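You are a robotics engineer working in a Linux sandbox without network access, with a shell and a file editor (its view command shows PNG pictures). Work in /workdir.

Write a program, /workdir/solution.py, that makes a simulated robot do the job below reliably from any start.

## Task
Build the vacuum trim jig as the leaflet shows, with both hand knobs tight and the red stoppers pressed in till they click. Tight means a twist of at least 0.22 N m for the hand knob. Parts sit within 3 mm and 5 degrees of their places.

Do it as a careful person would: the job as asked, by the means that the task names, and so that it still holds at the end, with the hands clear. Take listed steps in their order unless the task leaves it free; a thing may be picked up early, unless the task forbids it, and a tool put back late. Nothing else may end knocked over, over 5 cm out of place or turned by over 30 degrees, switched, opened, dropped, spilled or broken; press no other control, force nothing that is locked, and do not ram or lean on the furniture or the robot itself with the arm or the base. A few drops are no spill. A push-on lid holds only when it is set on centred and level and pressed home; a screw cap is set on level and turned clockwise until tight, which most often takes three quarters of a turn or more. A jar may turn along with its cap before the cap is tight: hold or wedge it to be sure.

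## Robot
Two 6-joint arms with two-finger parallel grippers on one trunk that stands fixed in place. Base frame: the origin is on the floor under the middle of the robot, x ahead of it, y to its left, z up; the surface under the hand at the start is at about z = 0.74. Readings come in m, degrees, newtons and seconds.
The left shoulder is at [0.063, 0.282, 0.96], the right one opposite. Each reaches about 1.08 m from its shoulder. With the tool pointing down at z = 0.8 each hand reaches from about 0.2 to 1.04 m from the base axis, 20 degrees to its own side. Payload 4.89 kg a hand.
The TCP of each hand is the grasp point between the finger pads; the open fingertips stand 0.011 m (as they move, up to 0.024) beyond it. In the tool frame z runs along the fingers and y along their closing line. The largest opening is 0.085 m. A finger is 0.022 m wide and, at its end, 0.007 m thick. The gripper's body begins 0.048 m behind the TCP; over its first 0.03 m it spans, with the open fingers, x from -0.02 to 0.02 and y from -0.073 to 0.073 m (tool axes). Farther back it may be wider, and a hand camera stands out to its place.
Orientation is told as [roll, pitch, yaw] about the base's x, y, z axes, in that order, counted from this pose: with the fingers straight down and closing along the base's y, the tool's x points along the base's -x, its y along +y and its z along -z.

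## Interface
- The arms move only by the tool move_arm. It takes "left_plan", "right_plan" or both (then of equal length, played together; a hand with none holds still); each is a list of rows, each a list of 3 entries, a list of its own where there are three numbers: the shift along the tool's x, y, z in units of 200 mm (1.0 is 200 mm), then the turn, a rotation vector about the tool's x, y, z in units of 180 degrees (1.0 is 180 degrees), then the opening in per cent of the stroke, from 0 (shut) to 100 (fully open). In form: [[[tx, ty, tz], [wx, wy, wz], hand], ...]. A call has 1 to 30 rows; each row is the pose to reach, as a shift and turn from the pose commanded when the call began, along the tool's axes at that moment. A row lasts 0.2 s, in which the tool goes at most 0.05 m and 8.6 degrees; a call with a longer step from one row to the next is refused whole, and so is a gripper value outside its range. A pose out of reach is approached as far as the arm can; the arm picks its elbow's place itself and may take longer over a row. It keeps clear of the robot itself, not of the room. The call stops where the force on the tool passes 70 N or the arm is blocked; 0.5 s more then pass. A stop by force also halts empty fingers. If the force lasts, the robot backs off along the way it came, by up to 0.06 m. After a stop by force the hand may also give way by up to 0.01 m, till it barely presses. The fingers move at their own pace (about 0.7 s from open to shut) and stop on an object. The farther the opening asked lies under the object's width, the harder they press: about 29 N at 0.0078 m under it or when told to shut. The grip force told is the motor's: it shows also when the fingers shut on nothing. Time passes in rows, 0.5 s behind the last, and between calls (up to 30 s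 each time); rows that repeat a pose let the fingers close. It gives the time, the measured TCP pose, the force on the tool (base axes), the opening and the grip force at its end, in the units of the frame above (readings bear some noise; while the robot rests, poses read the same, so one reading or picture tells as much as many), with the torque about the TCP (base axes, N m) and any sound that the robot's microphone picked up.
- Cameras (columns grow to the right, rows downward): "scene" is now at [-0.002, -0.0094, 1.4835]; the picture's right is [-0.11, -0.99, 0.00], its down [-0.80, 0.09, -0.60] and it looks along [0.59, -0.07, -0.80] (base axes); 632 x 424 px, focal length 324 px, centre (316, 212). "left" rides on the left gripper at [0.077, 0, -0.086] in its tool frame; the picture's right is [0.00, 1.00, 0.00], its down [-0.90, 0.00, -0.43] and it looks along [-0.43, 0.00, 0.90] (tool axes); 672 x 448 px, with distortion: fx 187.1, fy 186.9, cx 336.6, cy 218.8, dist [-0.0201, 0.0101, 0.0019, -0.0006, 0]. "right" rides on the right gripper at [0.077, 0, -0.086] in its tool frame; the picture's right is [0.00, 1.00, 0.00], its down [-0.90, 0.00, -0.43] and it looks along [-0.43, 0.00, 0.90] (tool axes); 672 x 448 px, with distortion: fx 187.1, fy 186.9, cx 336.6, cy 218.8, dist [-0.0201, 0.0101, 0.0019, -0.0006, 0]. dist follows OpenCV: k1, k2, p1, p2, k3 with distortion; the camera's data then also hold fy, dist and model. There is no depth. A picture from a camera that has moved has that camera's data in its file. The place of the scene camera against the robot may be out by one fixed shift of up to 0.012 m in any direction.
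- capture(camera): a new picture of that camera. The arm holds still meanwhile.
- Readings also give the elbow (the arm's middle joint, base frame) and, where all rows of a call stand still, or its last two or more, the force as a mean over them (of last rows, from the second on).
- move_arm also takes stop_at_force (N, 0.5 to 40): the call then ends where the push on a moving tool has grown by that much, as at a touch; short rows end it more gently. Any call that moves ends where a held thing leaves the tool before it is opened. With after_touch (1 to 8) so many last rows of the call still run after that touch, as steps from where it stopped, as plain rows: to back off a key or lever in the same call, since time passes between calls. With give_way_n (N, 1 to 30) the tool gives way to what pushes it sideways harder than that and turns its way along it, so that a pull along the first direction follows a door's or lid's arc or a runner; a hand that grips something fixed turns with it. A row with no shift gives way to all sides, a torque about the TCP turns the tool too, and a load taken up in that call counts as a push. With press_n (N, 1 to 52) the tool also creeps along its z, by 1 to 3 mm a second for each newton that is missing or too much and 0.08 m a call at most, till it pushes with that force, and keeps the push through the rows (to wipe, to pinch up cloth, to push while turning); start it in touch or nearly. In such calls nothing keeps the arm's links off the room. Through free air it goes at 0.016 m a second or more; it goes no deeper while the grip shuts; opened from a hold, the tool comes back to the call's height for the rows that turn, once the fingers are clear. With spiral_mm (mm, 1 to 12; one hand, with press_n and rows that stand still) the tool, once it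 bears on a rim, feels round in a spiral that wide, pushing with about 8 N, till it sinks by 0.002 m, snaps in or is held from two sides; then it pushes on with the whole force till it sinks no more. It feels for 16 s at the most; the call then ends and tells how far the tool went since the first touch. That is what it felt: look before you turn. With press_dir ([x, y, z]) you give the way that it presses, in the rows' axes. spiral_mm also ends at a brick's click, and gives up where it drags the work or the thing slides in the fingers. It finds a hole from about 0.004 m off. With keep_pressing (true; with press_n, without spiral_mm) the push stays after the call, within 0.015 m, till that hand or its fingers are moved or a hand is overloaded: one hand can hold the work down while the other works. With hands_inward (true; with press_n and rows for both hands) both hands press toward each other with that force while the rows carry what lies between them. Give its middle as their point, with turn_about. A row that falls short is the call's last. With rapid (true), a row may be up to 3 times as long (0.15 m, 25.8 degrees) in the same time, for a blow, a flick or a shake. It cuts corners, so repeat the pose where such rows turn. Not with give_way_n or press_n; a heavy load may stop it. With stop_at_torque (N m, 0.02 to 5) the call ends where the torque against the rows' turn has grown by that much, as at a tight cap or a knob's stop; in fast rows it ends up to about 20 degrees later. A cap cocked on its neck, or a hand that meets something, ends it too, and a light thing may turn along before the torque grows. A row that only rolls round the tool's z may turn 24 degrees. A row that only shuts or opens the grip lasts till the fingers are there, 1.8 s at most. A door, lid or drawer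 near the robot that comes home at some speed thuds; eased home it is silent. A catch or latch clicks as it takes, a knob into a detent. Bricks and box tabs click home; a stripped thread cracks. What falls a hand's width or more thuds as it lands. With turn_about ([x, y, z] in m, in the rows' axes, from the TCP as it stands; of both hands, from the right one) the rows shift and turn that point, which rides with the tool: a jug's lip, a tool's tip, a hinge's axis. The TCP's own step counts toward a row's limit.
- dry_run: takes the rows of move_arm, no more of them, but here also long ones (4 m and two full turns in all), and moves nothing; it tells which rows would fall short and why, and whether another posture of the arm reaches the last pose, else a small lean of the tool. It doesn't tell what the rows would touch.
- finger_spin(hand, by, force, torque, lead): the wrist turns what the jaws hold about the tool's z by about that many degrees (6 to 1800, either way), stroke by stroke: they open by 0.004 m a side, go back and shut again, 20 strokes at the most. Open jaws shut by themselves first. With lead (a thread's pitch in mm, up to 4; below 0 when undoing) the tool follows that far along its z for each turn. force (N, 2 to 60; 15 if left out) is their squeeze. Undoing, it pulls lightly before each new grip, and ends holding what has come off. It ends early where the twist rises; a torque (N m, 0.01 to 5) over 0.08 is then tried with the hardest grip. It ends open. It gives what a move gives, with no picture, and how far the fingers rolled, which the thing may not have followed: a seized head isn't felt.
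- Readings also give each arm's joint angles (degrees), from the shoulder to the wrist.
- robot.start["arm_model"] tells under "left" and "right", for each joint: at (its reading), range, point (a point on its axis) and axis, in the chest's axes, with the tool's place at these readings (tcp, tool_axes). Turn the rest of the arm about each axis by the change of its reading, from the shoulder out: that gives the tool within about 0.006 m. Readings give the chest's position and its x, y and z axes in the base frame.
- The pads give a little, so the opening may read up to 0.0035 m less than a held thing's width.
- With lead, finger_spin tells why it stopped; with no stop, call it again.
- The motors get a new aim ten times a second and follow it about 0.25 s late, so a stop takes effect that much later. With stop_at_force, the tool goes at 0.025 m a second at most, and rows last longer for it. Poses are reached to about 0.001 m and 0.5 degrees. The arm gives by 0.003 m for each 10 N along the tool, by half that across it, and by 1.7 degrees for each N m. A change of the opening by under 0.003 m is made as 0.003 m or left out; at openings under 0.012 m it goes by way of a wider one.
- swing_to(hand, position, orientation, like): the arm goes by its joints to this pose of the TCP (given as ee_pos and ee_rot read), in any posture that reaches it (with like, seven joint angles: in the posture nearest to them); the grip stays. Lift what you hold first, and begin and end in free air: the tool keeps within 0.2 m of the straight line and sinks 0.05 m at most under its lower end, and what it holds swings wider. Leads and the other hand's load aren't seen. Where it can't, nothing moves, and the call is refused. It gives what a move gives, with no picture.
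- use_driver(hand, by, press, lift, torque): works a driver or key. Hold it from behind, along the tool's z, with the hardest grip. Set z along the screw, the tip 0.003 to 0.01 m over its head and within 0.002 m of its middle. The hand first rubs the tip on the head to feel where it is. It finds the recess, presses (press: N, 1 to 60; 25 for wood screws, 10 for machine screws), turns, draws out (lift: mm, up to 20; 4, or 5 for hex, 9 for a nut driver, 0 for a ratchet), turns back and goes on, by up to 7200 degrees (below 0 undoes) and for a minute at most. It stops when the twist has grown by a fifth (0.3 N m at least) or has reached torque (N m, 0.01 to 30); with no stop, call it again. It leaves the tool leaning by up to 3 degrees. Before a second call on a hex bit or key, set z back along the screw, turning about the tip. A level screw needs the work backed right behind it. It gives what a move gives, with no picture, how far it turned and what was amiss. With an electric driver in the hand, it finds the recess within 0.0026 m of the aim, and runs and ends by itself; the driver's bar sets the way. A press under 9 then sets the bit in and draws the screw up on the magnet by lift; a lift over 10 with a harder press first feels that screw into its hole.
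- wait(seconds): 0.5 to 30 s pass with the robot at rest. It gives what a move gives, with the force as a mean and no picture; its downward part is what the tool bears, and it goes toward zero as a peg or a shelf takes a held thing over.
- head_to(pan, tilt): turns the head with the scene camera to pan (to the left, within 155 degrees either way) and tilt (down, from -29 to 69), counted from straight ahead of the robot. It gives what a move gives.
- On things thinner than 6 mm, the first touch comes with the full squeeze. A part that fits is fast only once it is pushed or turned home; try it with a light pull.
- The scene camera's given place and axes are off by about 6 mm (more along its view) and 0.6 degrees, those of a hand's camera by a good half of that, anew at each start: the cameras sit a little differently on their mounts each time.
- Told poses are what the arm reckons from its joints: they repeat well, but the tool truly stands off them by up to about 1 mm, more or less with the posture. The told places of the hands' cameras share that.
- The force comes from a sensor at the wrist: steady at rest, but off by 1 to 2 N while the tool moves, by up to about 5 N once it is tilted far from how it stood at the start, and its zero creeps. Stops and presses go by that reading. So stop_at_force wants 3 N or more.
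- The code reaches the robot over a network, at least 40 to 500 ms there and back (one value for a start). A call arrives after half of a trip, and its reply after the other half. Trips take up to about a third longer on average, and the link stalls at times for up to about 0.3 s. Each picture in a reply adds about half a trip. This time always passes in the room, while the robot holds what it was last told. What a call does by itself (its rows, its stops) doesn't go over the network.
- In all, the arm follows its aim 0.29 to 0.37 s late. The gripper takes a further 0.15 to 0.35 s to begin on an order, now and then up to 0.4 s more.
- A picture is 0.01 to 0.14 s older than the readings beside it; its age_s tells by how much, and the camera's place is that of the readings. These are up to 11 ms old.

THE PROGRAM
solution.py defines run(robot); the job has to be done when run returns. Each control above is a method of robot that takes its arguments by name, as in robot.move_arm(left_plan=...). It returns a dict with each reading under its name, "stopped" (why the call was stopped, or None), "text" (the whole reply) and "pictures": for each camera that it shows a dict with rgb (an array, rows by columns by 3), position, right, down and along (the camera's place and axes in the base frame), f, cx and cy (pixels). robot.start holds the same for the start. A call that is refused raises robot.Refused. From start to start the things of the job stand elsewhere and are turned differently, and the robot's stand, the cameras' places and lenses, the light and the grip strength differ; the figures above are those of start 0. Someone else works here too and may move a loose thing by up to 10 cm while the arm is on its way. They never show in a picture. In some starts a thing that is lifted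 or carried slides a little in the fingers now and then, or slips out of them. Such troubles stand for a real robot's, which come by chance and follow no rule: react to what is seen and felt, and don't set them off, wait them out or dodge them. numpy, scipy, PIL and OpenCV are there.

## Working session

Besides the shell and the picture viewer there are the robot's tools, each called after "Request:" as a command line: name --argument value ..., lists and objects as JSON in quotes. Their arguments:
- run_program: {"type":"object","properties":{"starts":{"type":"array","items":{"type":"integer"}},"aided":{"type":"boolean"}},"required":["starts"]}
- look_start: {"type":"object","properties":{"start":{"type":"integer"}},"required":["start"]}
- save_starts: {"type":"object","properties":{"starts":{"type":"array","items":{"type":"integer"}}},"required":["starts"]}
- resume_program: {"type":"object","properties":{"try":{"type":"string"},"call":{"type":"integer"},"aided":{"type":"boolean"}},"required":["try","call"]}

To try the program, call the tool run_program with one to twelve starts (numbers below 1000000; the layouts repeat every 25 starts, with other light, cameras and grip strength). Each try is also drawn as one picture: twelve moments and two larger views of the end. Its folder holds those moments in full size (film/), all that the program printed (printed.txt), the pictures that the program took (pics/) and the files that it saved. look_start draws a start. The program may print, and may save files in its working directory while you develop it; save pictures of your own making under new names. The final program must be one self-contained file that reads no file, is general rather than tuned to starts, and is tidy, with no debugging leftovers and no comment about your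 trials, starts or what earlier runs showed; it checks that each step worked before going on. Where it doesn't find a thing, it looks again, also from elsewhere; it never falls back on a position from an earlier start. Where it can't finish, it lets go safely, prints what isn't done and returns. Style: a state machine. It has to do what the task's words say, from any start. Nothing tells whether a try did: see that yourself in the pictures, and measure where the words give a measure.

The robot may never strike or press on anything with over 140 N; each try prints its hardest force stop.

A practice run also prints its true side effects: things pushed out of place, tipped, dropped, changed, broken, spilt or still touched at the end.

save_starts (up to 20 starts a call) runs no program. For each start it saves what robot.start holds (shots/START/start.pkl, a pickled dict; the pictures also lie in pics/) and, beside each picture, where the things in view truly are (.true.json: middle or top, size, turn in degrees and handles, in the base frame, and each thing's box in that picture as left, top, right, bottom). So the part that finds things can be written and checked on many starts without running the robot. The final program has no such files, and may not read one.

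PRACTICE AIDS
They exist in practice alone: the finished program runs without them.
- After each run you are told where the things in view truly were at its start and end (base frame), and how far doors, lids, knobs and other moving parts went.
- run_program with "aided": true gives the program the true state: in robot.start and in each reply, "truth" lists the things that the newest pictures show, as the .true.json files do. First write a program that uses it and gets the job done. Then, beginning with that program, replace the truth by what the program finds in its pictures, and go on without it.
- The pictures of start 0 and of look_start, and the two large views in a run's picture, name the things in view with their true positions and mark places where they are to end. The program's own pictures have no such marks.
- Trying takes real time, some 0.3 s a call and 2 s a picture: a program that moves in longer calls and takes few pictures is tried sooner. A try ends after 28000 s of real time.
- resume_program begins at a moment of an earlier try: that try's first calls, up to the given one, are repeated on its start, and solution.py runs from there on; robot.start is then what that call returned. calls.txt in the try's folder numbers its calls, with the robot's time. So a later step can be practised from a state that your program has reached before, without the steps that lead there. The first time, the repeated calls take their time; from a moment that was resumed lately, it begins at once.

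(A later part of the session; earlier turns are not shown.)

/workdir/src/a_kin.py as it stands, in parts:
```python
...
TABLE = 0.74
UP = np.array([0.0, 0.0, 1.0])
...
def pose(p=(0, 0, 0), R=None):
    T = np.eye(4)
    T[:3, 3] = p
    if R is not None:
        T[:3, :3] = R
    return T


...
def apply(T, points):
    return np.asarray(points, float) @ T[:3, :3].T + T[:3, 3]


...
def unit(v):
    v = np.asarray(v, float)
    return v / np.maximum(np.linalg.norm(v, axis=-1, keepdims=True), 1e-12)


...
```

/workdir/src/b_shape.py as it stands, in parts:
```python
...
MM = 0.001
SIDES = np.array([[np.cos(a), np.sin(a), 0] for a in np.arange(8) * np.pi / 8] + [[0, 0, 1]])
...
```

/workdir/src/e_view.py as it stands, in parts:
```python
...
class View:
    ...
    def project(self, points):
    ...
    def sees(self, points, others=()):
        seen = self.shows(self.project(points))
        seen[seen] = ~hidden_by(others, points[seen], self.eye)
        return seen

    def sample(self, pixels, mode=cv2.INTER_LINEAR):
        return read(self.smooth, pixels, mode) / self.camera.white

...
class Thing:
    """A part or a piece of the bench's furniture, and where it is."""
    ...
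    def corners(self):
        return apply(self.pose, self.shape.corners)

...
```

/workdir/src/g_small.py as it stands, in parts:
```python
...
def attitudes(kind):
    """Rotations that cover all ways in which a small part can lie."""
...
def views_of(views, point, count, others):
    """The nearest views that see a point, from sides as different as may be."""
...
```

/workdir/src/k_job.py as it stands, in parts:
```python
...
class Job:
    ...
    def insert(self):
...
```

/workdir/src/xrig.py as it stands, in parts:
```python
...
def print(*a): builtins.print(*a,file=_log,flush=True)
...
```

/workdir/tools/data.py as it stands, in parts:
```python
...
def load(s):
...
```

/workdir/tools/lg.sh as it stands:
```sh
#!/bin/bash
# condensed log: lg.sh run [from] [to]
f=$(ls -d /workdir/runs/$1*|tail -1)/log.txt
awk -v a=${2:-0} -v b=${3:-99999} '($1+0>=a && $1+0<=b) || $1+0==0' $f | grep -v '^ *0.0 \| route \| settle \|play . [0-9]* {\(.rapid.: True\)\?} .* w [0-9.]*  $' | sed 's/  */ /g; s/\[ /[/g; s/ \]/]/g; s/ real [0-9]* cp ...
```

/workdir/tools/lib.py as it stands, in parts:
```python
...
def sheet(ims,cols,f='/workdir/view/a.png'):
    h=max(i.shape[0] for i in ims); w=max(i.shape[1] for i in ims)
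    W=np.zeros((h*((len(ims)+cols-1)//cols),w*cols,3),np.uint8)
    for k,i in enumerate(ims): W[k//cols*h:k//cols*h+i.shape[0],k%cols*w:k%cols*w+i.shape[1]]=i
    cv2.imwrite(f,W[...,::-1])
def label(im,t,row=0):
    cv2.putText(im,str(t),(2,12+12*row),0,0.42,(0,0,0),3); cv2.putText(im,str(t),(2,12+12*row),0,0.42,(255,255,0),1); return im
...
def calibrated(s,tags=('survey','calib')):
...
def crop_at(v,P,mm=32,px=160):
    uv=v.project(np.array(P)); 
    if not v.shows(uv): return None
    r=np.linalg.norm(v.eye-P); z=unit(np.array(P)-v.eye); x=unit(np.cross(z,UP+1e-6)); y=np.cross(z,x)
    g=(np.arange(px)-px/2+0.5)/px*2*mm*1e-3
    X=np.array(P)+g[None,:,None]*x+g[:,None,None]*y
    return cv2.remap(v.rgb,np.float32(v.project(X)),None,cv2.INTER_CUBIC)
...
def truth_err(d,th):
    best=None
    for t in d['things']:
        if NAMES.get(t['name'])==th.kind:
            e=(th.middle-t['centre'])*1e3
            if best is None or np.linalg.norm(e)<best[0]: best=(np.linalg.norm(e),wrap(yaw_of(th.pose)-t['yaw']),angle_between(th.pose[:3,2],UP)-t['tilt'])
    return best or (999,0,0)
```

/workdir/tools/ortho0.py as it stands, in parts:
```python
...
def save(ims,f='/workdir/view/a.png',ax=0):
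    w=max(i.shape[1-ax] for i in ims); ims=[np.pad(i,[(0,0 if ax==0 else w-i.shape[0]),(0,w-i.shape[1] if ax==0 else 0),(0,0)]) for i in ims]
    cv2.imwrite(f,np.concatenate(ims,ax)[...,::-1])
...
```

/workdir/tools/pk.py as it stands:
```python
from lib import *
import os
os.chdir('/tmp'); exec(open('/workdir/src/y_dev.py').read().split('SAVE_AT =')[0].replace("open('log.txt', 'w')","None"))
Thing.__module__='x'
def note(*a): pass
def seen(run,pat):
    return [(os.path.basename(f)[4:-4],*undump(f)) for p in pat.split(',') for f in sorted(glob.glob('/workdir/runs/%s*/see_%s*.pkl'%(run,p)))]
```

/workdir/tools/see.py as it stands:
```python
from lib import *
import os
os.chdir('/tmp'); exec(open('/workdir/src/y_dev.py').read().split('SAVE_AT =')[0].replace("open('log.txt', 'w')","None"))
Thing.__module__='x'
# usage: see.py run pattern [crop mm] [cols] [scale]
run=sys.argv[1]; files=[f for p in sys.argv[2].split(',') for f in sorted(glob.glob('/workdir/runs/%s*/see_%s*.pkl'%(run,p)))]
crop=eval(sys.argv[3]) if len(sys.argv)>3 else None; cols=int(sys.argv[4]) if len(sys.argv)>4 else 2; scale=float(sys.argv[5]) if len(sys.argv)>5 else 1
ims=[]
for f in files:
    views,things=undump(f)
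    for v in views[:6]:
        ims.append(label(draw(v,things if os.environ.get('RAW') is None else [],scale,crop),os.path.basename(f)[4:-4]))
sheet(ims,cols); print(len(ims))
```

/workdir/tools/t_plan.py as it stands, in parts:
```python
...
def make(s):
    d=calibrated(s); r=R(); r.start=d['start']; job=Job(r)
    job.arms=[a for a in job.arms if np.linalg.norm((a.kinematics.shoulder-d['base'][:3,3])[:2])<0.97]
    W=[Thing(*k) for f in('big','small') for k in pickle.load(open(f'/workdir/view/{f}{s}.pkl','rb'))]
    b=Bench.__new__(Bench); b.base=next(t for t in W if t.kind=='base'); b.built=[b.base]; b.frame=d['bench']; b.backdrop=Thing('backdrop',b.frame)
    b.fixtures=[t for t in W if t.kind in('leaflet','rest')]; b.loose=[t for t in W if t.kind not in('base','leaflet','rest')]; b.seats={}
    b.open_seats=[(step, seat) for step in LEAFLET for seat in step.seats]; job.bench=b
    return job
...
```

```bash
cd /workdir; W=200 tools/lg.sh 036_start111 565 1130 | grep -v "base seen\|== [^tr]\|== tigh\|play\|missing\|host\|entered\|over part\|== rele"
```

```text
 565.3 SEATED gasket [1.19 0. -0.38] [-0. -0.13 0.06] level [1.22 -0.01 -0.22] edges 0.76 colour 0.96
 565.3 plan nest right cost 0.6 tilts 0 0 w 0.042 seat [0. 0. 84.] drop 0.0
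 573.6 fetch nest moved 0.4 0.1 edges 0.71 colour 0.51 len 579
 579.3 gripped 42.1 for 42.0 29.8
 581.3 UPSET stopped in row 7 (right hand): the held thing left the tool; the commanded pose is now the measured one
 581.3 SETBACK 1 stopped in row 7 (right hand): the held thing left the tool; the commanded pose is now the measured one
 581.3 == recover call 290 nest
 581.3 LOST nest
 585.5 search [456.45 -60.43 15.]
 593.9 found nest [467.43 -67.38 14.] tilt 0
 593.9 plan nest right cost 0.6 tilts 0 0 w 0.042 seat [0. 0. 84.] drop 0.0
 600.0 fetch nest moved 0.2 0.0 edges 0.72 colour 0.53 len 578
 605.9 gripped 42.1 for 42.0 29.7
 612.2 SLID? 0.18 -> 0.69 (np.float64(0.00880982217770398), np.float64(0.31097281578948793))
 612.2 hold [0.12 0.15 8.81] [-0.21 -0.1 0.21] edges 0.18 colour 0.86
 631.4 home part off [-0.38 0.19 -0.06] [-0.01 0. 0.03] F [-0.3 -0.3 -5.5] T [0.05 -0.04 0.01]
 631.4 hold [-0.01 0.09 -0.35] [-0.03 -0.2 -0.04] edges 0.66 colour 0.91
 631.4 height 1.2
 631.4 shift [0. 0. 0.]
 633.7 SEATED nest [-0.93 -0.1 0.51] [-0.38 -0.06 0.13] level [-0.82 -0.04 0.33] edges 0.68 colour 0.88
 641.6 inspect ring moved 0.5 0.0 tilt 0 ring 74/0.72
 641.6 plan ring right cost 1.2 tilts 0 0 w 0.022 seat [-80. 0. 96.] drop 0.0
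 650.7 fetch ring moved 0.1 0.0 edges 0.73 colour 1.00 len 44
 655.7 gripped 20.5 for 22.0 29.7
 659.7 hold [-0.08 0.02 0.15] [-0.01 -0.18 -0.] edges 0.75 colour 0.94
 666.6 home part off [0.09 0.24 0.48] [0.15 0.1 135.44] F [0.1 -1.1 1.3] T [0.14 0.01 0.01]
 666.6 hold [-0.12 -0. -0.02] [-0.01 -0.9 -0.] edges 0.62 colour 0.86
 666.6 height 1.2
 669.0 SEATED ring [0.08 0.16 1.05] [0.25 -0.26 -0.] level [-0.08 0.29 0.03] edges 0.60 colour 0.92
 676.1 inspect ring moved 0.3 0.0 tilt 0 ring 63/0.70
 676.1 plan ring left cost 1.4 tilts 0 0 w 0.022 seat [80. 0. 96.] drop 0.0
 689.7 fetch ring moved 0.6 0.0 edges 0.70 colour 1.00 len 41
 694.6 gripped 21.2 for 22.0 29.8
 698.2 hold [-0.06 0.04 0.14] [0.01 -1.28 0.] edges 0.77 colour 0.86
 703.7 home part off [-0.16 0.3 0.05] [0.14 0.19 44.96] F [-0.2 -0.1 -0.4] T [0.03 -0.04 0.01]
 703.7 hold [0.05 0.04 -0.13] [0.02 -0.76 0.] edges 0.78 colour 0.75
 703.7 height 0.5
 705.9 SEATED ring [0.06 -0.25 0.67] [-0.23 -0.23 -0.] level [0.19 -0.06 0.02] edges 0.60 colour 0.89
 719.2 inspect knob moved 0.5 1.5 tilt 102 knob 141/0.55 dowel -12/0.20 knob 141/0.55
 719.2 plan knob left cost 9.8 tilts 3 3 w 0.044 seat ASIDE 102 drop 0.0
 730.9 fetch knob moved 0.6 0.3 edges 0.37 colour 0.97 len 68
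 730.9 SETBACK 1 the knob is not where it was
 730.9 LOST knob
 730.9 search [-184.39 -219.35 15.]
 742.0 found knob [-184.02 -220.24 9.37] tilt 102
 755.4 inspect knob moved 0.3 0.3 tilt 102 knob 167/0.45 dowel 2/0.16 knob 167/0.46
 755.4 plan knob left cost 10.2 tilts 3 3 w 0.044 seat ASIDE 102 drop 0.0
 766.7 fetch knob moved 0.3 0.3 edges 0.50 colour 0.85 len 85
 772.4 gripped 43.9 for 44.0 29.8
 772.4 SETBACK 2 the knob had to be put down too often
 776.3 hold [-0.09 0.02 0.51] [0.08 -0.94 -0.03] edges 0.54 colour 0.99
 779.8 aside knob foot 0.2 [0. 0.2 0.1]
 793.5 inspect knob moved 0.8 0.2 tilt 102 knob 215/0.51 dowel 6/0.23 knob 216/0.51
 793.5 plan knob left cost 7.3 tilts 57 45 w 0.044 seat ASIDE 0 drop 0.0
 806.9 fetch knob moved 0.5 0.4 edges 0.63 colour 0.67 len 60
 812.6 gripped 43.9 for 44.0 30.2
 812.6 SETBACK 3 the knob had to be put down too often
 818.0 hold [-1.31 -0.02 -0.3] [0.13 -4.34 -0.06] edges 0.48 colour 0.92
 821.2 aside knob foot 0.2 [0.5 -0.4 2.7]
 829.5 inspect knob moved 0.6 0.1 tilt 0 knob 111/0.50 dowel -4/0.31 knob 112/0.50
 829.5 plan knob right cost 0.8 tilts 0 0 w 0.012 seat [-80. 0. 106.] drop 0.0
 843.7 fetch knob moved 0.6 0.7 edges 0.55 colour 0.99 len 53
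 849.0 gripped 13.0 for 12.0 29.9
 853.4 hold [0.52 0.12 1.06] [0.08 1.77 0.13] edges 0.52 colour 1.00
 859.6 == thread call 407 knob
 861.0 touch [0.33 0.09 5.6]
 868.7 pull -4.5
 879.2 stroke 2 turned 180 [0] twist 0.04 [1.8 0.7 0.1] w 13.0
 887.3 stroke 3 turned 180 [0] twist 0.05 [0.2 -0.5 -0.8] w 13.0
 895.3 stroke 4 turned 180 [0] twist 0.02 [1. -3.9 -0.2] w 13.3
 903.6 stroke 5 turned 180 [0] twist 0.03 [-0.1 -4.2 -0.7] w 13.0
 911.9 stroke 6 turned 180 [0] twist 0.02 [0. -3.5 -0.5] w 13.0
 920.1 stroke 7 turned 180 [0] twist 0.04 [0.4 -3.6 -0.9] w 13.0
 928.5 stroke 8 turned 180 [0] twist 0.05 [0.1 -0.6 -0.8] w 13.0
 936.9 stroke 9 turned 180 [0] twist 0.04 [-0.4 -4. -0.1] w 13.0
 945.1 stroke 10 turned 180 [0] twist 0.05 [-0.7 -0.6 -0.3] w 13.0
 957.3 stroke 11 turned 121 [0. 0.2 0.25 0.3 0.32] twist 0.32 [1.3 -0.9 -0.8] w 13.3
 959.4 SEATED knob [-0.11 -0.03 -0.] [-0.2 -0.16 0.13] level [-0.19 -0.11 -0.01] edges 0.35 colour 1.00
 961.5 SEATED knob [0.41 0.01 -0.18] [0.22 -0.19 -0.13] level [0.43 -0.11 -0.] edges 0.39 colour 0.99
 961.5 SETBACK 4 the knob does not sit in its seat
 961.5 LOST knob
 961.5 search [-78.5 -0.06 127.5]
 995.9 inspect knob moved 0.2 0.2 tilt 102 knob 146/0.56 dowel 5/0.40 knob 147/0.56
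 995.9 plan knob left cost 9.8 tilts 3 3 w 0.044 seat ASIDE 102 drop 0.0
1008.3 fetch knob moved 0.6 0.2 edges 0.43 colour 0.97 len 69
1014.0 gripped 43.9 for 44.0 29.6
1014.0 SETBACK 5 the knob had to be put down too often
1019.4 hold [0.04 0.12 0.88] [0.11 5.23 -0.13] edges 0.54 colour 0.98
1022.7 aside knob foot 1.2 [0. 0.3 0.8]
1034.7 inspect knob moved 0.6 0.8 tilt 102 knob 193/0.47 dowel -4/0.23 knob 193/0.46
1034.7 plan knob right cost 7.4 tilts 57 45 w 0.044 seat ASIDE 0 drop 0.0
1053.5 fetch knob moved 0.9 0.1 edges 0.58 colour 0.98 len 63
1059.1 gripped 43.9 for 44.0 29.5
1059.1 SETBACK 6 the knob had to be put down too often
1064.1 SLID? 0.42 -> 0.61 (np.float64(0.0013074696387848775), np.float64(0.6270484538056731))
1064.1 hold [1.19 0.08 0.54] [-0.02 -0.63 -0.03] edges 0.42 colour 0.95
1068.5 aside knob foot -0.5 [0.4 -0.6 -0.2]
1076.8 inspect knob moved 1.0 0.4 tilt 0 knob 129/0.50 dowel 6/0.26 knob 129/0.51
1076.8 plan knob left cost 0.9 tilts 0 0 w 0.012 seat [-80. 0. 106.] drop 0.0
1090.9 fetch knob moved 0.5 0.4 edges 0.52 colour 1.00 len 51
1095.8 gripped 13.3 for 12.0 30.2
1100.7 SLID? 0.40 -> 0.37 (np.float64(0.00026446810419183497), np.float64(0.7305089673200063))
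1100.7 hold [0.34 -0.01 0.2] [0.03 0.94 -0.01] edges 0.40 colour 1.00
1119.3 == thread call 497 knob
1120.7 touch [0.13 -1.09 15.41]
1128.4 pull -22.1
```

```bash
cd /workdir; W=170 tools/lg.sh 036_start111 1100 1160 | grep -v "== "; W=170 tools/lg.sh 036_start111 1290 1365 | grep -v "== [^rs]"; python tools/see.py 036_start111 '04[3-4]*seated,049*hold' 226,110,446,300 3 2.2
```

```text
1100.7 SLID? 0.40 -> 0.37 (np.float64(0.00026446810419183497), np.float64(0.7305089673200063))
1100.7 hold [0.34 -0.01 0.2] [0.03 0.94 -0.01] edges 0.40 colour 1.00
1100.7 base seen [0.18 1.09 0.09] [-0.04 0.01 -0.04] length 668 edges 0.63
1120.7 play l 5 {'stop_at_force': 4} off [2.4 6.14 6.1] F [1.1 -0.2 0.9] w 13.0 stopped in row 3 (left hand): FORCE 
1120.7 touch [0.13 -1.09 15.41]
1126.2 play l 23 {'press_n': 4, 'press_dir': [0.03664370870655628, 0.0017441561925094825, 0.9993268717148587]} off [-3.38 -3.47 -9.28] F [-8.6 -6.8 4.7] w 13.0 
1128.4 pull -22.1
1138.1 play l 13 {'stop_at_torque': 0.16, 'rapid': True} off [-0.16 -0.17 -0.17] F [0.6 3. -0.2] w 13.3 stopped in row 11 (left hand): the torque grew by the amount asked
1148.3 stroke 2 turned 177 [0. -0.03 0.01 0.1 0.21 0.2 0.1 0.14 0.12 0.12] twist 0.12 [-5.5 -4.9 0.5] w 13.3
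1156.7 play l 13 {'stop_at_torque': 0.16, 'rapid': True} off [-1.39 0.95 1.03] F [-0.9 -3.3 1.4] w 14.0 stopped in row 12 (left hand): the torque grew by the amount asked
1294.3 play l 12 {'stop_at_torque': 0.16, 'rapid': True} off [0.32 -0.27 0.03] F [-0.2 0. -0.2] w 13.0 
1294.3 stroke 18 turned 180 [0] twist -0.02 [-0.2 0. -0.2] w 13.0
1302.4 play l 12 {'stop_at_torque': 0.16, 'rapid': True} off [-0.28 -0.37 0.03] F [0.2 0. -0.4] w 13.3 
1302.4 stroke 19 turned 180 [0] twist -0.03 [0.2 0. -0.4] w 13.3
1302.4 UPSET the knob does not get tight
1302.4 SETBACK 7 the knob does not get tight
1302.4 == recover call 554 knob
1305.9 == search call 555 knob
1305.9 search [-79.5 1.69 127.5]
1314.8 JIG MOVED (np.float64(0.043884925287891195), np.float64(2.543324826583026))
1314.8 GONE knob
1314.8 missing ['knob', 'knob']
1314.8 SETBACK 10 no knob was found
1314.8 == survey call 561 knob
1354.4 play l 3 {'rapid': True} off [0.35 -0.48 2.2] F [9.7 -0.8 1.9] w 22.3 heard: thud, thud, thud
1356.6 play l 3 {'rapid': True} off [-2.26 7.72 -1.7] F [-0.2 0.5 -0.6] w 19.1 stopped in row 3 (left hand): the held thing left the tool 
1356.6 UPSET stopped in row 3 (left hand): the held thing left the tool; the commanded pose is now the measured one
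1356.6 SETBACK 11 stopped in row 3 (left hand): the held thing left the tool; the commanded pose is now the measured one
1356.6 == recover call 586 knob
1360.2 == search call 587 knob
1360.2 search [5.63 -227.21 15.]
1361.8 play l 2 {'rapid': True} off [0.97 -4.07 24.1] F [-1.3 1.3 4.6] w 25.2 stopped in row 2 (left hand): the force on the tool passed its limit at 70 N (the readings a
1361.8 UPSET stopped in row 2 (left hand): the force on the tool passed its limit at 70 N (the readings are from after the stop); the commanded pose is now the measured o
1361.8 SETBACK 12 stopped in row 2 (left hand): the force on the tool passed its limit at 70 N (the readings are from after the stop); the commanded pose is now the measu
1361.8 == recover call 588 knob
   0.0 began Sat Dec 26 14:50:26 2026
2
```

View /workdir/view/a.png

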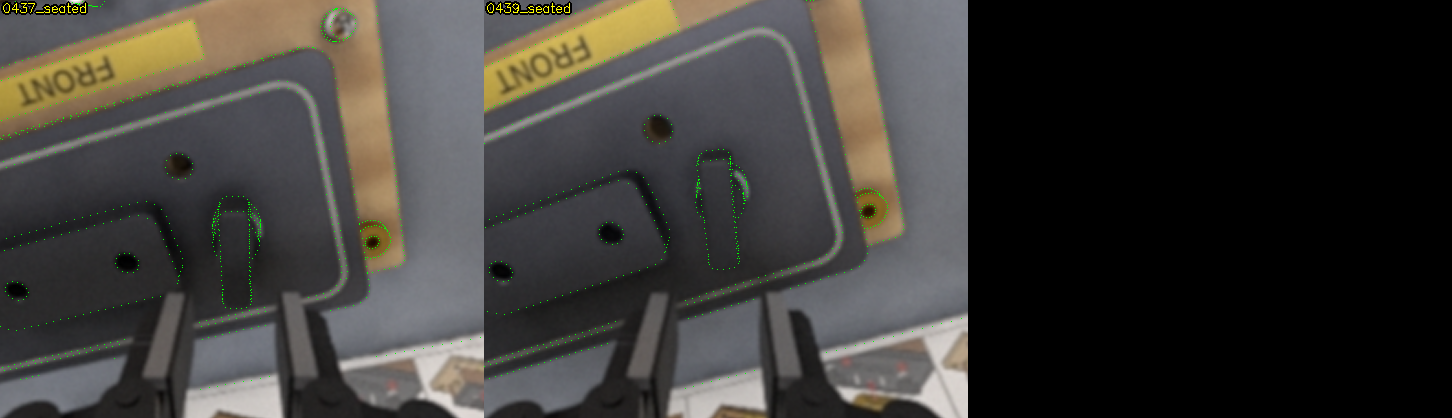

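View /workdir/runs/036_start111/film.png

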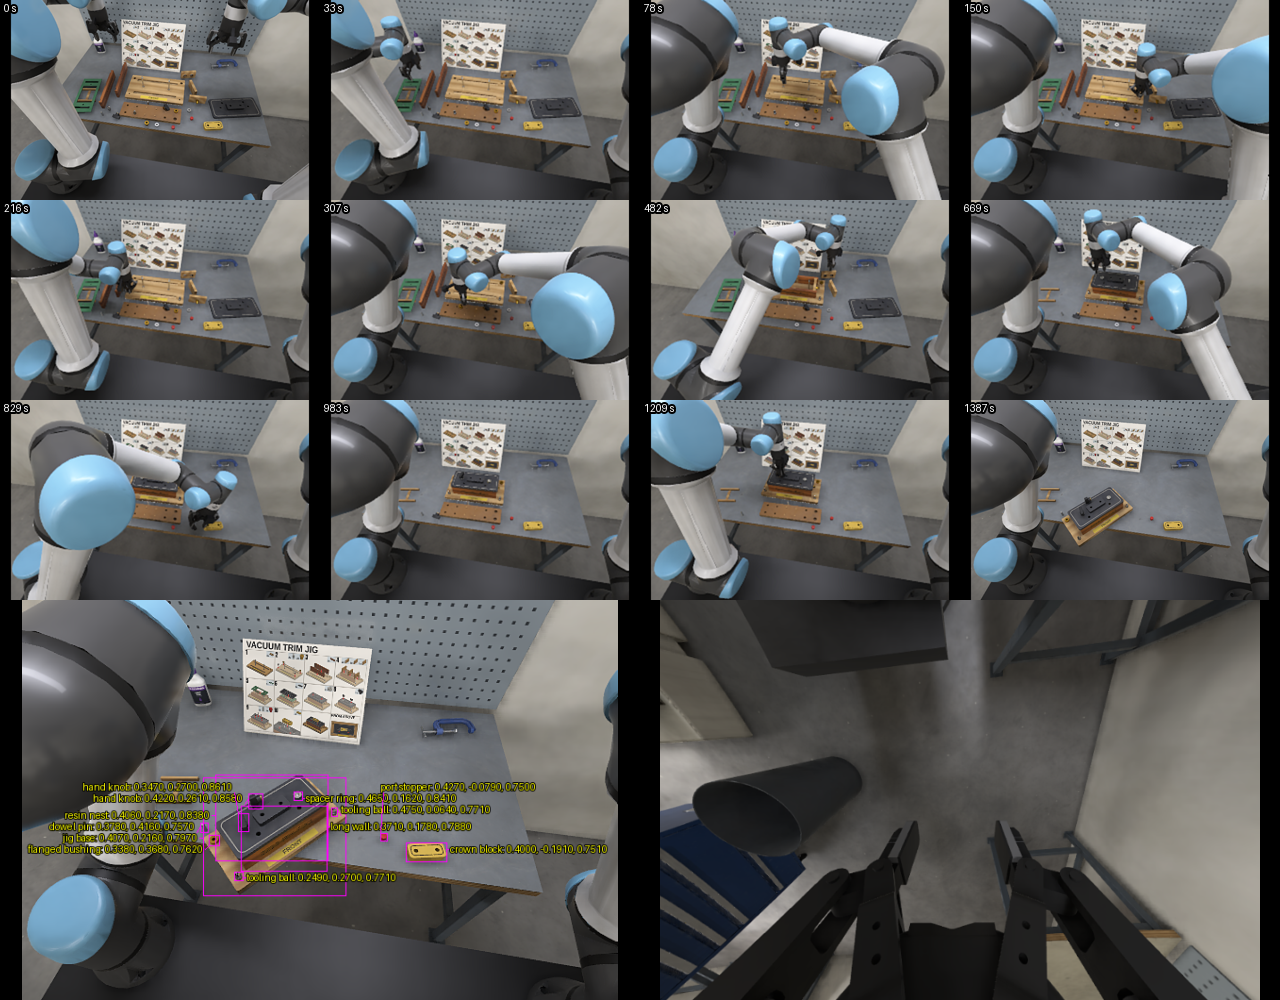

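```bash
cd /workdir; W=150 tools/lg.sh 036_start115 90 145 | grep "search\|found d\|missing"; W=150 tools/lg.sh 036_start115 263 733 | grep "search\|found\|SETB\|inspect \|GONE\|aside\|SEATED\|plan b\|gripped\|height\|== surv" | grep -v "== [si][en]"| head -70; W=150 tools/lg.sh 036_start109 438 470 | grep "search\|found\|SETB\|fetch"; grep "found nest" runs/036_start109/log.txt
```

```text
 91.7 found dowel [49.76 149.63 16.93] tilt 0
 91.7 missing ['dowel']
 91.7 == search call 66 
 91.7 search [416. -263. 15.]
 130.6 missing ['dowel']
 130.6 == search call 72 
 130.6 search [360. 249. 15.01]
 144.2 found dowel [365.69 281.8 8.84] tilt 90
 144.2 missing []
 269.4 inspect ball moved 0.6 0.1 tilt 0 ball 17/0.41 ball 17/0.43 dowel 5/0.26 ring -16/0.31
 269.4 plan ball left cost 0.7 tilts 0 0 w 0.016 seat [-153. -66. 11.] drop 0.003
 282.1 gripped 15.6 for 16.0 33.2
 296.0 SETBACK 3 the ball had to be put down too often
 306.3 aside ball foot 4.6 [0.1 -0.1 0.4]
 313.5 inspect ball moved 1.4 0.1 tilt 0 ball 13/0.38 ball 16/0.41 dowel 3/0.24 ring -1/0.22
 313.5 plan ball right cost 0.7 tilts 0 0 w 0.016 seat [153. -66. 11.] drop 0.003
 332.0 gripped 15.6 for 16.0 32.8
 339.7 height 17.6
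 356.1 SETBACK 4 the ball had to be put down too often
 362.7 aside ball foot 2.6 [0.7 0.6 0.]
 369.9 inspect ball moved 17.2 68.8 tilt 69 ball -7/0.10 ball 5/0.19 dowel 13/0.35 ring -10/0.32
 369.9 SETBACK 5 the ball is not where it was
 369.9 search [380.91 114.81 15.]
 378.1 found dowel [369.36 127.5 4.68] tilt 90
 378.1 search [49.76 149.63 15.]
 393.8 found dowel [49.12 150.33 17.13] tilt 0
 393.8 search [365.69 281.8 15.01]
 409.0 GONE dowel
 409.0 found dowel [364.67 278.16 12.96] tilt 61
 409.0 found ball [412.74 286.29 18.66] tilt 37
 432.1 inspect ball moved 1.2 3.4 tilt 92 ball -119/0.10
 432.1 SETBACK 6 the ball is not where it was
 432.1 search [-167.1 -53.1 40.]
 458.2 inspect ball moved 4.8 37.4 tilt 0 ball 9/0.22 ball 13/0.17 dowel -6/0.22 ring -27/0.25
 458.2 plan ball left cost inf tilts 165 165 w 0.016 seat [-153. -66. 11.] drop 0.0
 458.2 SETBACK 9 the hand finds no way to take the ball
 487.8 inspect ball moved 3.7 0.0 tilt 0 ball 8/0.15 ball 11/0.21 dowel -33/0.21 ring -41/0.22
 487.8 SETBACK 10 the ball is not where it was
 487.8 search [409.55 282.87 15.01]
 498.3 GONE dowel
 498.3 found dowel [364.7 282.73 4.59] tilt 90
 498.3 SETBACK 13 no ball was found
 498.3 == survey call 250 ball
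 564.8 search [-188. -27. 15.]
 598.7 search [364. 129. 15.]
 613.5 GONE dowel
 613.5 found dowel [365.23 123.18 4.52] tilt 90
 613.5 search [-16. -115. 15.]
 629.5 search [84. 5. 40.]
 642.9 search [-76. 5. 40.]
 657.9 SETBACK 16 no ball was found
 657.9 == survey call 330 ball
 712.6 GONE dowel
 712.6 found dowel [-17.88 -117.96 17.03] tilt 0
 438.6 == fetch call 277 nest
 446.4 fetch nest moved 0.5 0.7 edges 0.02 colour 0.48 len 571
 446.4 SETBACK 1 the nest is not where it was
 446.4 == search call 280 nest
 446.4 search [418.85 -24.9 15.]
 456.2 found nest [473.47 -49.22 14.01] tilt 0
 456.2 == fetch call 286 nest
 460.1 fetch nest moved 0.2 0.0 edges 0.76 colour 0.88 len 574
  87.4 found nest [418.36 -25.13  14.01] tilt 0
 456.2 found nest [473.47 -49.22  14.01] tilt 0
```

```bash
cd /workdir; cat > /tmp/t.py <<'E'
import sys; sys.path.insert(0,'/workdir/tools')
from pk import *
ims=[]
for pat,P in (('0066_survey',(0.745,0.2,0.757)),('0373_survey',(0.745,0.2,0.757)),('0373_survey',(0.65,-0.243,0.748)),('0299_survey',(0.65,-0.243,0.748))):
    (_,V,T),=seen('036_start115',pat)
    vs=views_of(V,np.array(P),8,[t for t in T if np.linalg.norm(t.middle-P)>0.01])
    row=[label(crop_at(v,P,40,190),'%.0f'%(1e3*np.linalg.norm(v.eye-P))) for v in vs if crop_at(v,P) is not None]
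    ims+=row+[np.zeros((190,190,3),np.uint8)]*(8-len(row))
sheet(ims,8)
E
OMP_NUM_THREADS=1 python /tmp/t.py
```

```text
   0.0 began Sat Dec 26 14:52:24 2026
```

View /workdir/view/a.png

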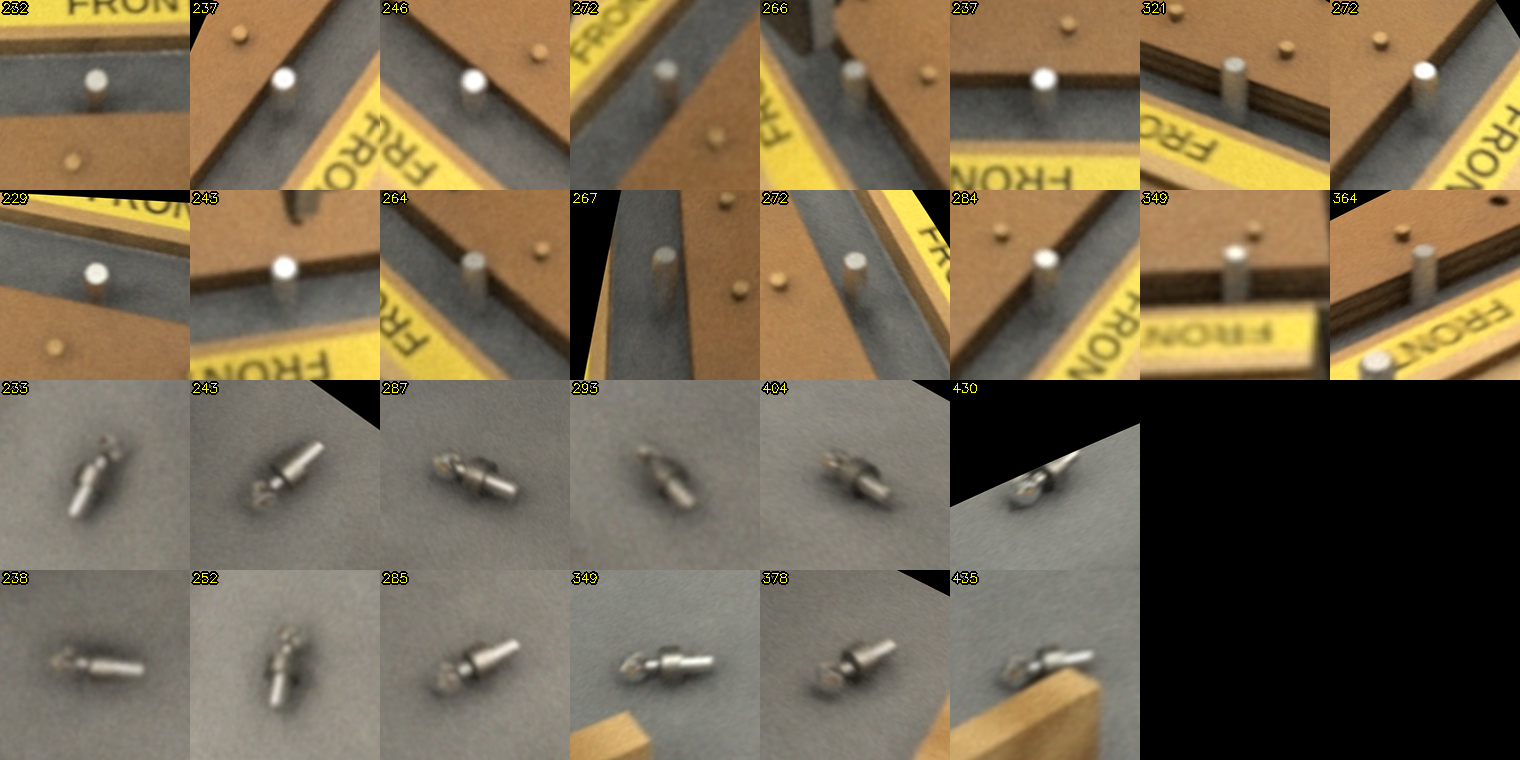

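```bash
cd /workdir; sed -n 67,197p src/b_shape.py; sed -n 50,80p tools/lib.py; cat tools/data.py
```

```text
class Shape:
    """Convex solids, with the edges and the coloured faces that a camera sees of them. Built in mm."""

    def __init__(self, spacing):
        self.spacing = spacing
        self.solids = []
        self.edges = np.zeros((0, 7))      # point, direction, length
        self.barrels = np.zeros((0, 8))    # point on the axis, axis, radius, length
        self.balls = []                    # middle, radius
        self.faces = np.zeros((0, 7))      # point, normal, area
        self.colours = np.zeros(0, object)
        self.pieces = []                   # corners of each solid
        self.prints = []                   # outlines of printed areas

    def line(self, points, frame=np.eye(4), spacing=None):
        at, along, length = resample(np.array(points, float), spacing or self.spacing)
        self.edges = np.r_[self.edges, np.c_[apply(frame, at * MM), along @ frame[:3, :3].T, length * MM]]

    def loop(self, outline, z, at=(0, 0), frame=np.eye(4)):
        spacing = min(self.spacing, np.ptp(outline, axis=0).max() / 4)
        self.line(np.c_[outline + at, np.full(len(outline), z)], frame, spacing)

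    def paint(self, outline, z, colour, at=(0, 0), frame=np.eye(4)):
        """Draws an outline on a face and gives what it encloses another colour, or none."""
        self.loop(outline, z, at, frame)
        local = apply(inverse(frame), self.faces[:, :3]) / MM
        contour = (outline + at).astype(np.float32)
        inside = [abs(p[2] - z) < 0.1 and cv2.pointPolygonTest(contour, tuple(p[:2]), False) > 0 for p in local]
        self.colours[inside] = colour

    def solid(self, outline, low, high, at=(0, 0), frame=np.eye(4)):
        corners = np.concatenate([np.c_[outline + at, np.full(len(outline), z)] for z in (low, high)])
        corners = apply(frame, corners * MM)
        normals = SIDES @ frame[:3, :3].T
        extent = normals @ corners.T
        bounds = extent.min(1, keepdims=True) + 0.3 * MM, extent.max(1, keepdims=True) - 0.3 * MM
        self.solids.append([np.float32(a) for a in (normals, *bounds)])
        self.pieces.append(corners[::3] if len(outline) > 5 else corners)

    def skin(self, outline, low, high, colour, at=(0, 0), frame=np.eye(4)):
        step = self.spacing * 1.5
        across = [resample(np.array([[a], [b]]), step) for a, b in zip(outline.min(0), outline.max(0))]
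        contour = outline.astype(np.float32)
        area = across[0][2][0] * across[1][2][0]
        rows = [(x, y, z, 0, 0, side, area) for x in across[0][0][:, 0] for y in across[1][0][:, 0]
                if cv2.pointPolygonTest(contour, (x, y), False) > 0 for z, side in ((low, -1), (high, 1))]
        levels, _, heights = resample(np.array([[low], [high]], float), step)
        rows += [(*p, z, d[1], -d[0], 0, length * heights[0])
                 for p, d, length in zip(*resample(outline, step)) for z in levels[:, 0]]
        rows = np.array(rows)
        rows[:, :2] += at
        faces = np.c_[apply(frame, rows[:, :3] * MM), rows[:, 3:6] @ frame[:3, :3].T, rows[:, 6] * MM * MM]
        self.faces = np.r_[self.faces, faces]
        self.colours = np.r_[self.colours, np.full(len(faces), colour, object)]

    def block(self, length, width, low, high, colour, corner=0.0, at=(0, 0), frame=np.eye(4), bevel=0.0):
        outline = rounded(length - 2 * bevel, width - 2 * bevel, corner - bevel)
        self.solid(outline, low + bevel, high - bevel, at, frame)
        self.skin(outline, low, high, colour, at, frame)
        self.loop(outline, low + bevel, at, frame)
        self.loop(outline, high - bevel, at, frame)
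        for x, y in {(sx * (length / 2 - corner) + at[0], sy * (width / 2 - corner) + at[1])
                     for sx in (-1, 1) for sy in (-1, 1)}:
            upright = np.array([(x, y, low), (x, y, high)], float)
            if corner:
                points, along, lengths = resample(upright, self.spacing)
                self.barrels = np.r_[self.barrels, np.c_[apply(frame, points * MM), along @ frame[:3, :3].T,
                                                         np.full(len(points), corner * MM), lengths * MM]]
            else:
                self.line(upright, frame)

    def rod(self, diameter, low, high, colour, at=(0, 0), frame=np.eye(4)):
        self.block(diameter, diameter, low, high, colour, diameter / 2, at, frame)

    def ball(self, diameter, z, colour):
        self.solid(circle(0.85 * diameter), z - 0.35 * diameter, z + 0.35 * diameter)
        self.skin(circle(0.85 * diameter), z - 0.4 * diameter, z + 0.4 * diameter, colour)
        self.balls.append((np.array([0, 0, z * MM]), diameter / 2 * MM))
        self.pieces[-1] = np.r_[self.pieces[-1], [[0, 0, (z + diameter / 2) * MM]]]

    @cached_property
    def corners(self):
        return np.concatenate(self.pieces)

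    @cached_property
    def hull(self):
        return Hull(self.pieces, np.unique(np.concatenate([solid[0] for solid in self.solids]).round(5), axis=0))

    @cached_property
    def middle(self):
        return (self.corners.min(0) + self.corners.max(0)) / 2

    @cached_property
    def radius(self):
        return np.linalg.norm(self.corners - self.middle, axis=1).max()

    def hides(self, points, eye):
        """Whether the solids lie between the points and the eye."""
        hidden = np.zeros(np.broadcast_shapes(points.shape, eye.shape)[:-1], bool)
        for solid in self.solids:
            enter, leave = crossing(solid, points, eye - points)
            hidden |= (enter < leave) & (leave > 0) & (enter < 1)
        return hidden

    def outline(self, eyes):
        """For each eye: the points of all edges, their directions and their lengths, zero where hidden."""
        eyes = eyes[:, None]
        groups = [(self.edges[:, :3], self.edges[:, 3:6], self.edges[:, 6])]
        middle, axis, radius = self.barrels[:, :3], self.barrels[:, 3:6], self.barrels[:, 6:7]
        sideways = np.cross(axis, eyes - middle)
        sine = np.minimum(radius / np.maximum(np.linalg.norm(sideways, axis=-1, keepdims=True), 1e-9), 1)
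        sideways = unit(sideways)
        for sign in (-1, 1):
            outward = sine * np.cross(sideways, axis) + sign * np.sqrt(1 - sine ** 2) * sideways
            groups.append((middle + radius * outward, axis, self.barrels[:, 7] * (sine[..., 0] < 1)))
        for middle, radius in self.balls:
            sight = unit(eyes - middle)
            first = unit(np.cross(sight, (0.31, 0.17, 0.93)))
            angles = np.arange(20)[:, None] * np.pi / 10
            outward = np.cos(angles) * first + np.sin(angles) * np.cross(sight, first)
            groups.append((middle + radius * outward, np.cross(sight, outward), np.full(20, radius * np.pi / 10)))
        points, along, length = (
            np.concatenate([np.broadcast_to(group[k], (len(eyes), group[2].shape[-1], *tail)) for group in groups], 1)
            for k, tail in enumerate(((3,), (3,), ())))
        return points, along, length * ~self.hides(points, eyes)

    def showing(self, eyes):
        """For each eye: the area that each face point shows to it."""
        points, eyes = self.faces[:, :3], eyes[:, None]
        facing = np.maximum((unit(eyes - points) * self.faces[:, 3:6]).sum(-1), 0)
        return facing * self.faces[:, 6] * self.colours.astype(bool) * ~self.hides(points, eyes)
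            if t['name']=='hose end wall': T=T@pose((-0.011,0,0))
            if t['name']=='jig base': T=d['base']
            out.append((NAMES[t['name']],T))
    if not any(k=='rack' for k,T in out): out.append(('rack',d['base']@pose((0,-0.172,0))))
    return out

def truth_err(d,th):
    best=None
    for t in d['things']:
        if NAMES.get(t['name'])==th.kind:
            e=(th.middle-t['centre'])*1e3
            if best is None or np.linalg.norm(e)<best[0]: best=(np.linalg.norm(e),wrap(yaw_of(th.pose)-t['yaw']),angle_between(th.pose[:3,2],UP)-t['tilt'])
    return best or (999,0,0)
import pickle,glob,numpy as np
def load(s):
    f=sorted(glob.glob(f'/workdir/runs/00[789]_start{s}/survey.pkl'))[-1]
    d=pickle.load(open(f,'rb'))
    T={}
    for tr in [d['start']['truth']]+[l['truth'] for l in d['log']]:
        for t in tr or []:
            key=None
            for k in T:
                if k[0]==t['name'] and np.linalg.norm(np.array(k[1])-t['centre'])<0.004: key=k
            if key is None: T[(t['name'],tuple(t['centre']))]=t
    d['things']=list(T.values())
    return d
```

```bash
cd /workdir; cat > /tmp/t.py <<'E'
import sys; sys.path.insert(0,'/workdir/tools')
from lib import *
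rows=[]
def dense(kind):
    steps={'ball':[(7.5,14),(15.5,24),(6,28.5)],'dowel':[(9.2,34)],'ring':[(22,10)]}[kind]; P=[]; low=0
    for d,h in steps:
        for a in np.arange(0,360,10):
            n=np.array([np.cos(np.radians(a)),np.sin(np.radians(a)),0])
            for z in np.arange(low+1.5,h-1,2): P.append((*(n*d/2+z*UP),*n,0))
            for r in np.arange(5.5 if kind=='ring' else 1,d/2-1,1.5):
                if a%30==0: P+= [(*(n*r+h*UP),0,0,1,1),(*(n*r+low*UP),0,0,-1,1)]
        low=h
    if kind=='ball':
        for R in attitudes('bushing')[::2]: P.append((*(R[:,2]*6+34*UP),*R[:,2],2))
    P=np.array(P); P[:,:3]*=MM; return P
D={k:dense(k) for k in('ball','dowel','ring')}
for s in range(25):
    d=calibrated(s); W=[Thing(*k) for f in('big','small') for k in pickle.load(open(f'/workdir/view/{f}{s}.pkl','rb'))]
    for th in W:
        if th.kind in D and truth_err(d,th)[0]<2.2:
            oth=[t for t in W if t is not th]; P=apply(th.pose,D[th.kind][:,:3]); N=D[th.kind][:,3:6]@th.pose[:3,:3].T
            ring=th.middle*(1,1,0)+TABLE*UP+0.028*np.r_[SIDES[:8],-SIDES[:8]]
            if th.corners[:,2].min()>TABLE+0.003: continue
            for v in views_of(d['views'],th.middle,4,oth):
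                e=unit(v.eye-P); c=(e*N).sum(1); ok=(c>0.45)&v.sees(P+N*0.0005,W); r=2*c[:,None]*N-e
                bg=v.sees(ring,W)
                if bg.sum()<6 or not ok.any(): continue
                L=lambda X:np.log(v.sample(v.project(X)[None])[0].mean(1)+0.08)
                rows.append(np.c_[np.full(ok.sum(),s),np.full(ok.sum(),list(D).index(th.kind)),D[th.kind][ok,6],r[ok]@d['bench'][:3,:3],L(P[ok])-np.median(L(ring[bg])),L(P[ok]),np.full(ok.sum(),th.pose[2,2]),P[ok,2]-TABLE])
A=np.concatenate(rows); np.save('/tmp/steel.npy',A)
for name,m in (('side',A[:,2]==0),('cap',A[:,2]==1),('sphere',A[:,2]==2),('lying side',(A[:,2]==0)&(abs(A[:,8])<0.5))):
    print(name)
    for lo in np.arange(-1,1,0.2):
        k=m&(A[:,5]>=lo)&(A[:,5]<lo+0.2)
        if k.sum()>15: print('  %.1f n=%5d'%(lo,k.sum()),np.percentile(A[k,6],[5,25,50,75,95]),np.percentile(A[k,7],[5,25,50,75,95]))
E
OMP_NUM_THREADS=1 python /tmp/t.py
```

```text
side
  -1.0 n= 6939 [-0.73 -0.58 -0.41 -0.29 -0.13] [-0.67 -0.48 -0.35 -0.26 -0.16]
  -0.8 n=10858 [-0.73 -0.54 -0.4  -0.3  -0.15] [-0.66 -0.46 -0.33 -0.23 -0.09]
  -0.6 n=  818 [-0.67 -0.52 -0.38 -0.28 -0.16] [-0.6  -0.36 -0.21 -0.12 -0.01]
  -0.4 n=  333 [-0.6  -0.42 -0.34 -0.28 -0.06] [-0.61 -0.41 -0.24 -0.17 -0.06]
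  -0.2 n=  196 [-0.57 -0.34 -0.16  0.01  0.36] [-0.6  -0.43 -0.3  -0.03  0.4 ]
  -0.0 n=  206 [-0.39 -0.23 -0.12  0.07  0.28] [-0.39 -0.25 -0.1   0.03  0.32]
  0.2 n=  163 [-0.22 -0.02  0.17  0.38  0.49] [-0.3  -0.02  0.13  0.37  0.5 ]
  0.4 n=   74 [-0.19 -0.01  0.22  0.43  0.56] [-0.3   0.03  0.15  0.46  0.55]
  0.6 n=  120 [-0.17  0.04  0.21  0.41  0.59] [-0.2   0.01  0.18  0.48  0.54]
  0.8 n=  166 [-0.    0.24  0.39  0.47  0.61] [0.02 0.27 0.41 0.53 0.58]
cap
  -0.8 n=   41 [-0.64 -0.48 -0.41 -0.28  0.02] [-0.76 -0.59 -0.52 -0.39 -0.1 ]
  -0.4 n=   48 [-0.88 -0.73 -0.63 -0.56 -0.4 ] [-0.88 -0.72 -0.65 -0.57 -0.43]
  -0.2 n=   19 [-0.5  -0.46 -0.34 -0.31 -0.22] [-0.72 -0.68 -0.56 -0.53 -0.44]
  0.4 n=  242 [-0.26 -0.01  0.1   0.18  0.43] [-0.26  0.14  0.31  0.46  0.7 ]
  0.6 n= 3314 [-0.36  0.1   0.28  0.4   0.58] [-0.38  0.15  0.33  0.56  0.73]
  0.8 n= 7441 [-0.21  0.27  0.47  0.59  0.8 ] [-0.17  0.31  0.54  0.67  0.78]
sphere
  -1.0 n=  295 [-0.43 -0.28 -0.21 -0.12  0.02] [-0.38 -0.23 -0.13 -0.03  0.08]
  -0.8 n=  659 [-0.43 -0.24 -0.16 -0.07  0.12] [-0.39 -0.19 -0.08  0.01  0.11]
  -0.6 n=  866 [-0.52 -0.27 -0.16 -0.05  0.17] [-0.51 -0.21 -0.09  0.01  0.13]
  -0.4 n= 1003 [-0.51 -0.27 -0.13 -0.02  0.21] [-0.51 -0.21 -0.08  0.04  0.2 ]
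  -0.2 n= 1082 [-0.54 -0.28 -0.13  0.01  0.24] [-0.53 -0.22 -0.06  0.07  0.24]
  -0.0 n= 1164 [-0.48 -0.23 -0.08  0.05  0.3 ] [-0.46 -0.17 -0.02  0.12  0.31]
  0.2 n= 1054 [-0.41 -0.21 -0.06  0.09  0.32] [-0.41 -0.14  0.02  0.15  0.31]
  0.4 n=  999 [-0.41 -0.2  -0.03  0.13  0.32] [-0.39 -0.13  0.04  0.19  0.35]
  0.6 n=  992 [-0.39 -0.17  0.    0.16  0.35] [-0.37 -0.1   0.06  0.21  0.38]
  0.8 n=  908 [-0.32 -0.11  0.02  0.15  0.32] [-0.29 -0.04  0.08  0.2   0.33]
lying side
  -0.6 n=   33 [-0.33 -0.22 -0.06  0.05  0.22] [-0.32 -0.25 -0.08  0.03  0.21]
  -0.4 n=   40 [-0.58 -0.29 -0.24 -0.05  0.37] [-0.49 -0.29 -0.18 -0.06  0.35]
  -0.2 n=   70 [-0.42 -0.13  0.09  0.29  0.41] [-0.4  -0.14  0.12  0.33  0.46]
  -0.0 n=   80 [-0.27 -0.19 -0.07  0.15  0.48] [-0.37 -0.19 -0.01  0.06  0.46]
  0.2 n=   87 [-0.35 -0.08  0.13  0.37  0.46] [-0.34 -0.07  0.08  0.35  0.5 ]
  0.4 n=   74 [-0.19 -0.01  0.22  0.43  0.56] [-0.3   0.03  0.15  0.46  0.55]
  0.6 n=  120 [-0.17  0.04  0.21  0.41  0.59] [-0.2   0.01  0.18  0.48  0.54]
  0.8 n=  166 [-0.    0.24  0.39  0.47  0.61] [0.02 0.27 0.41 0.53 0.58]
```

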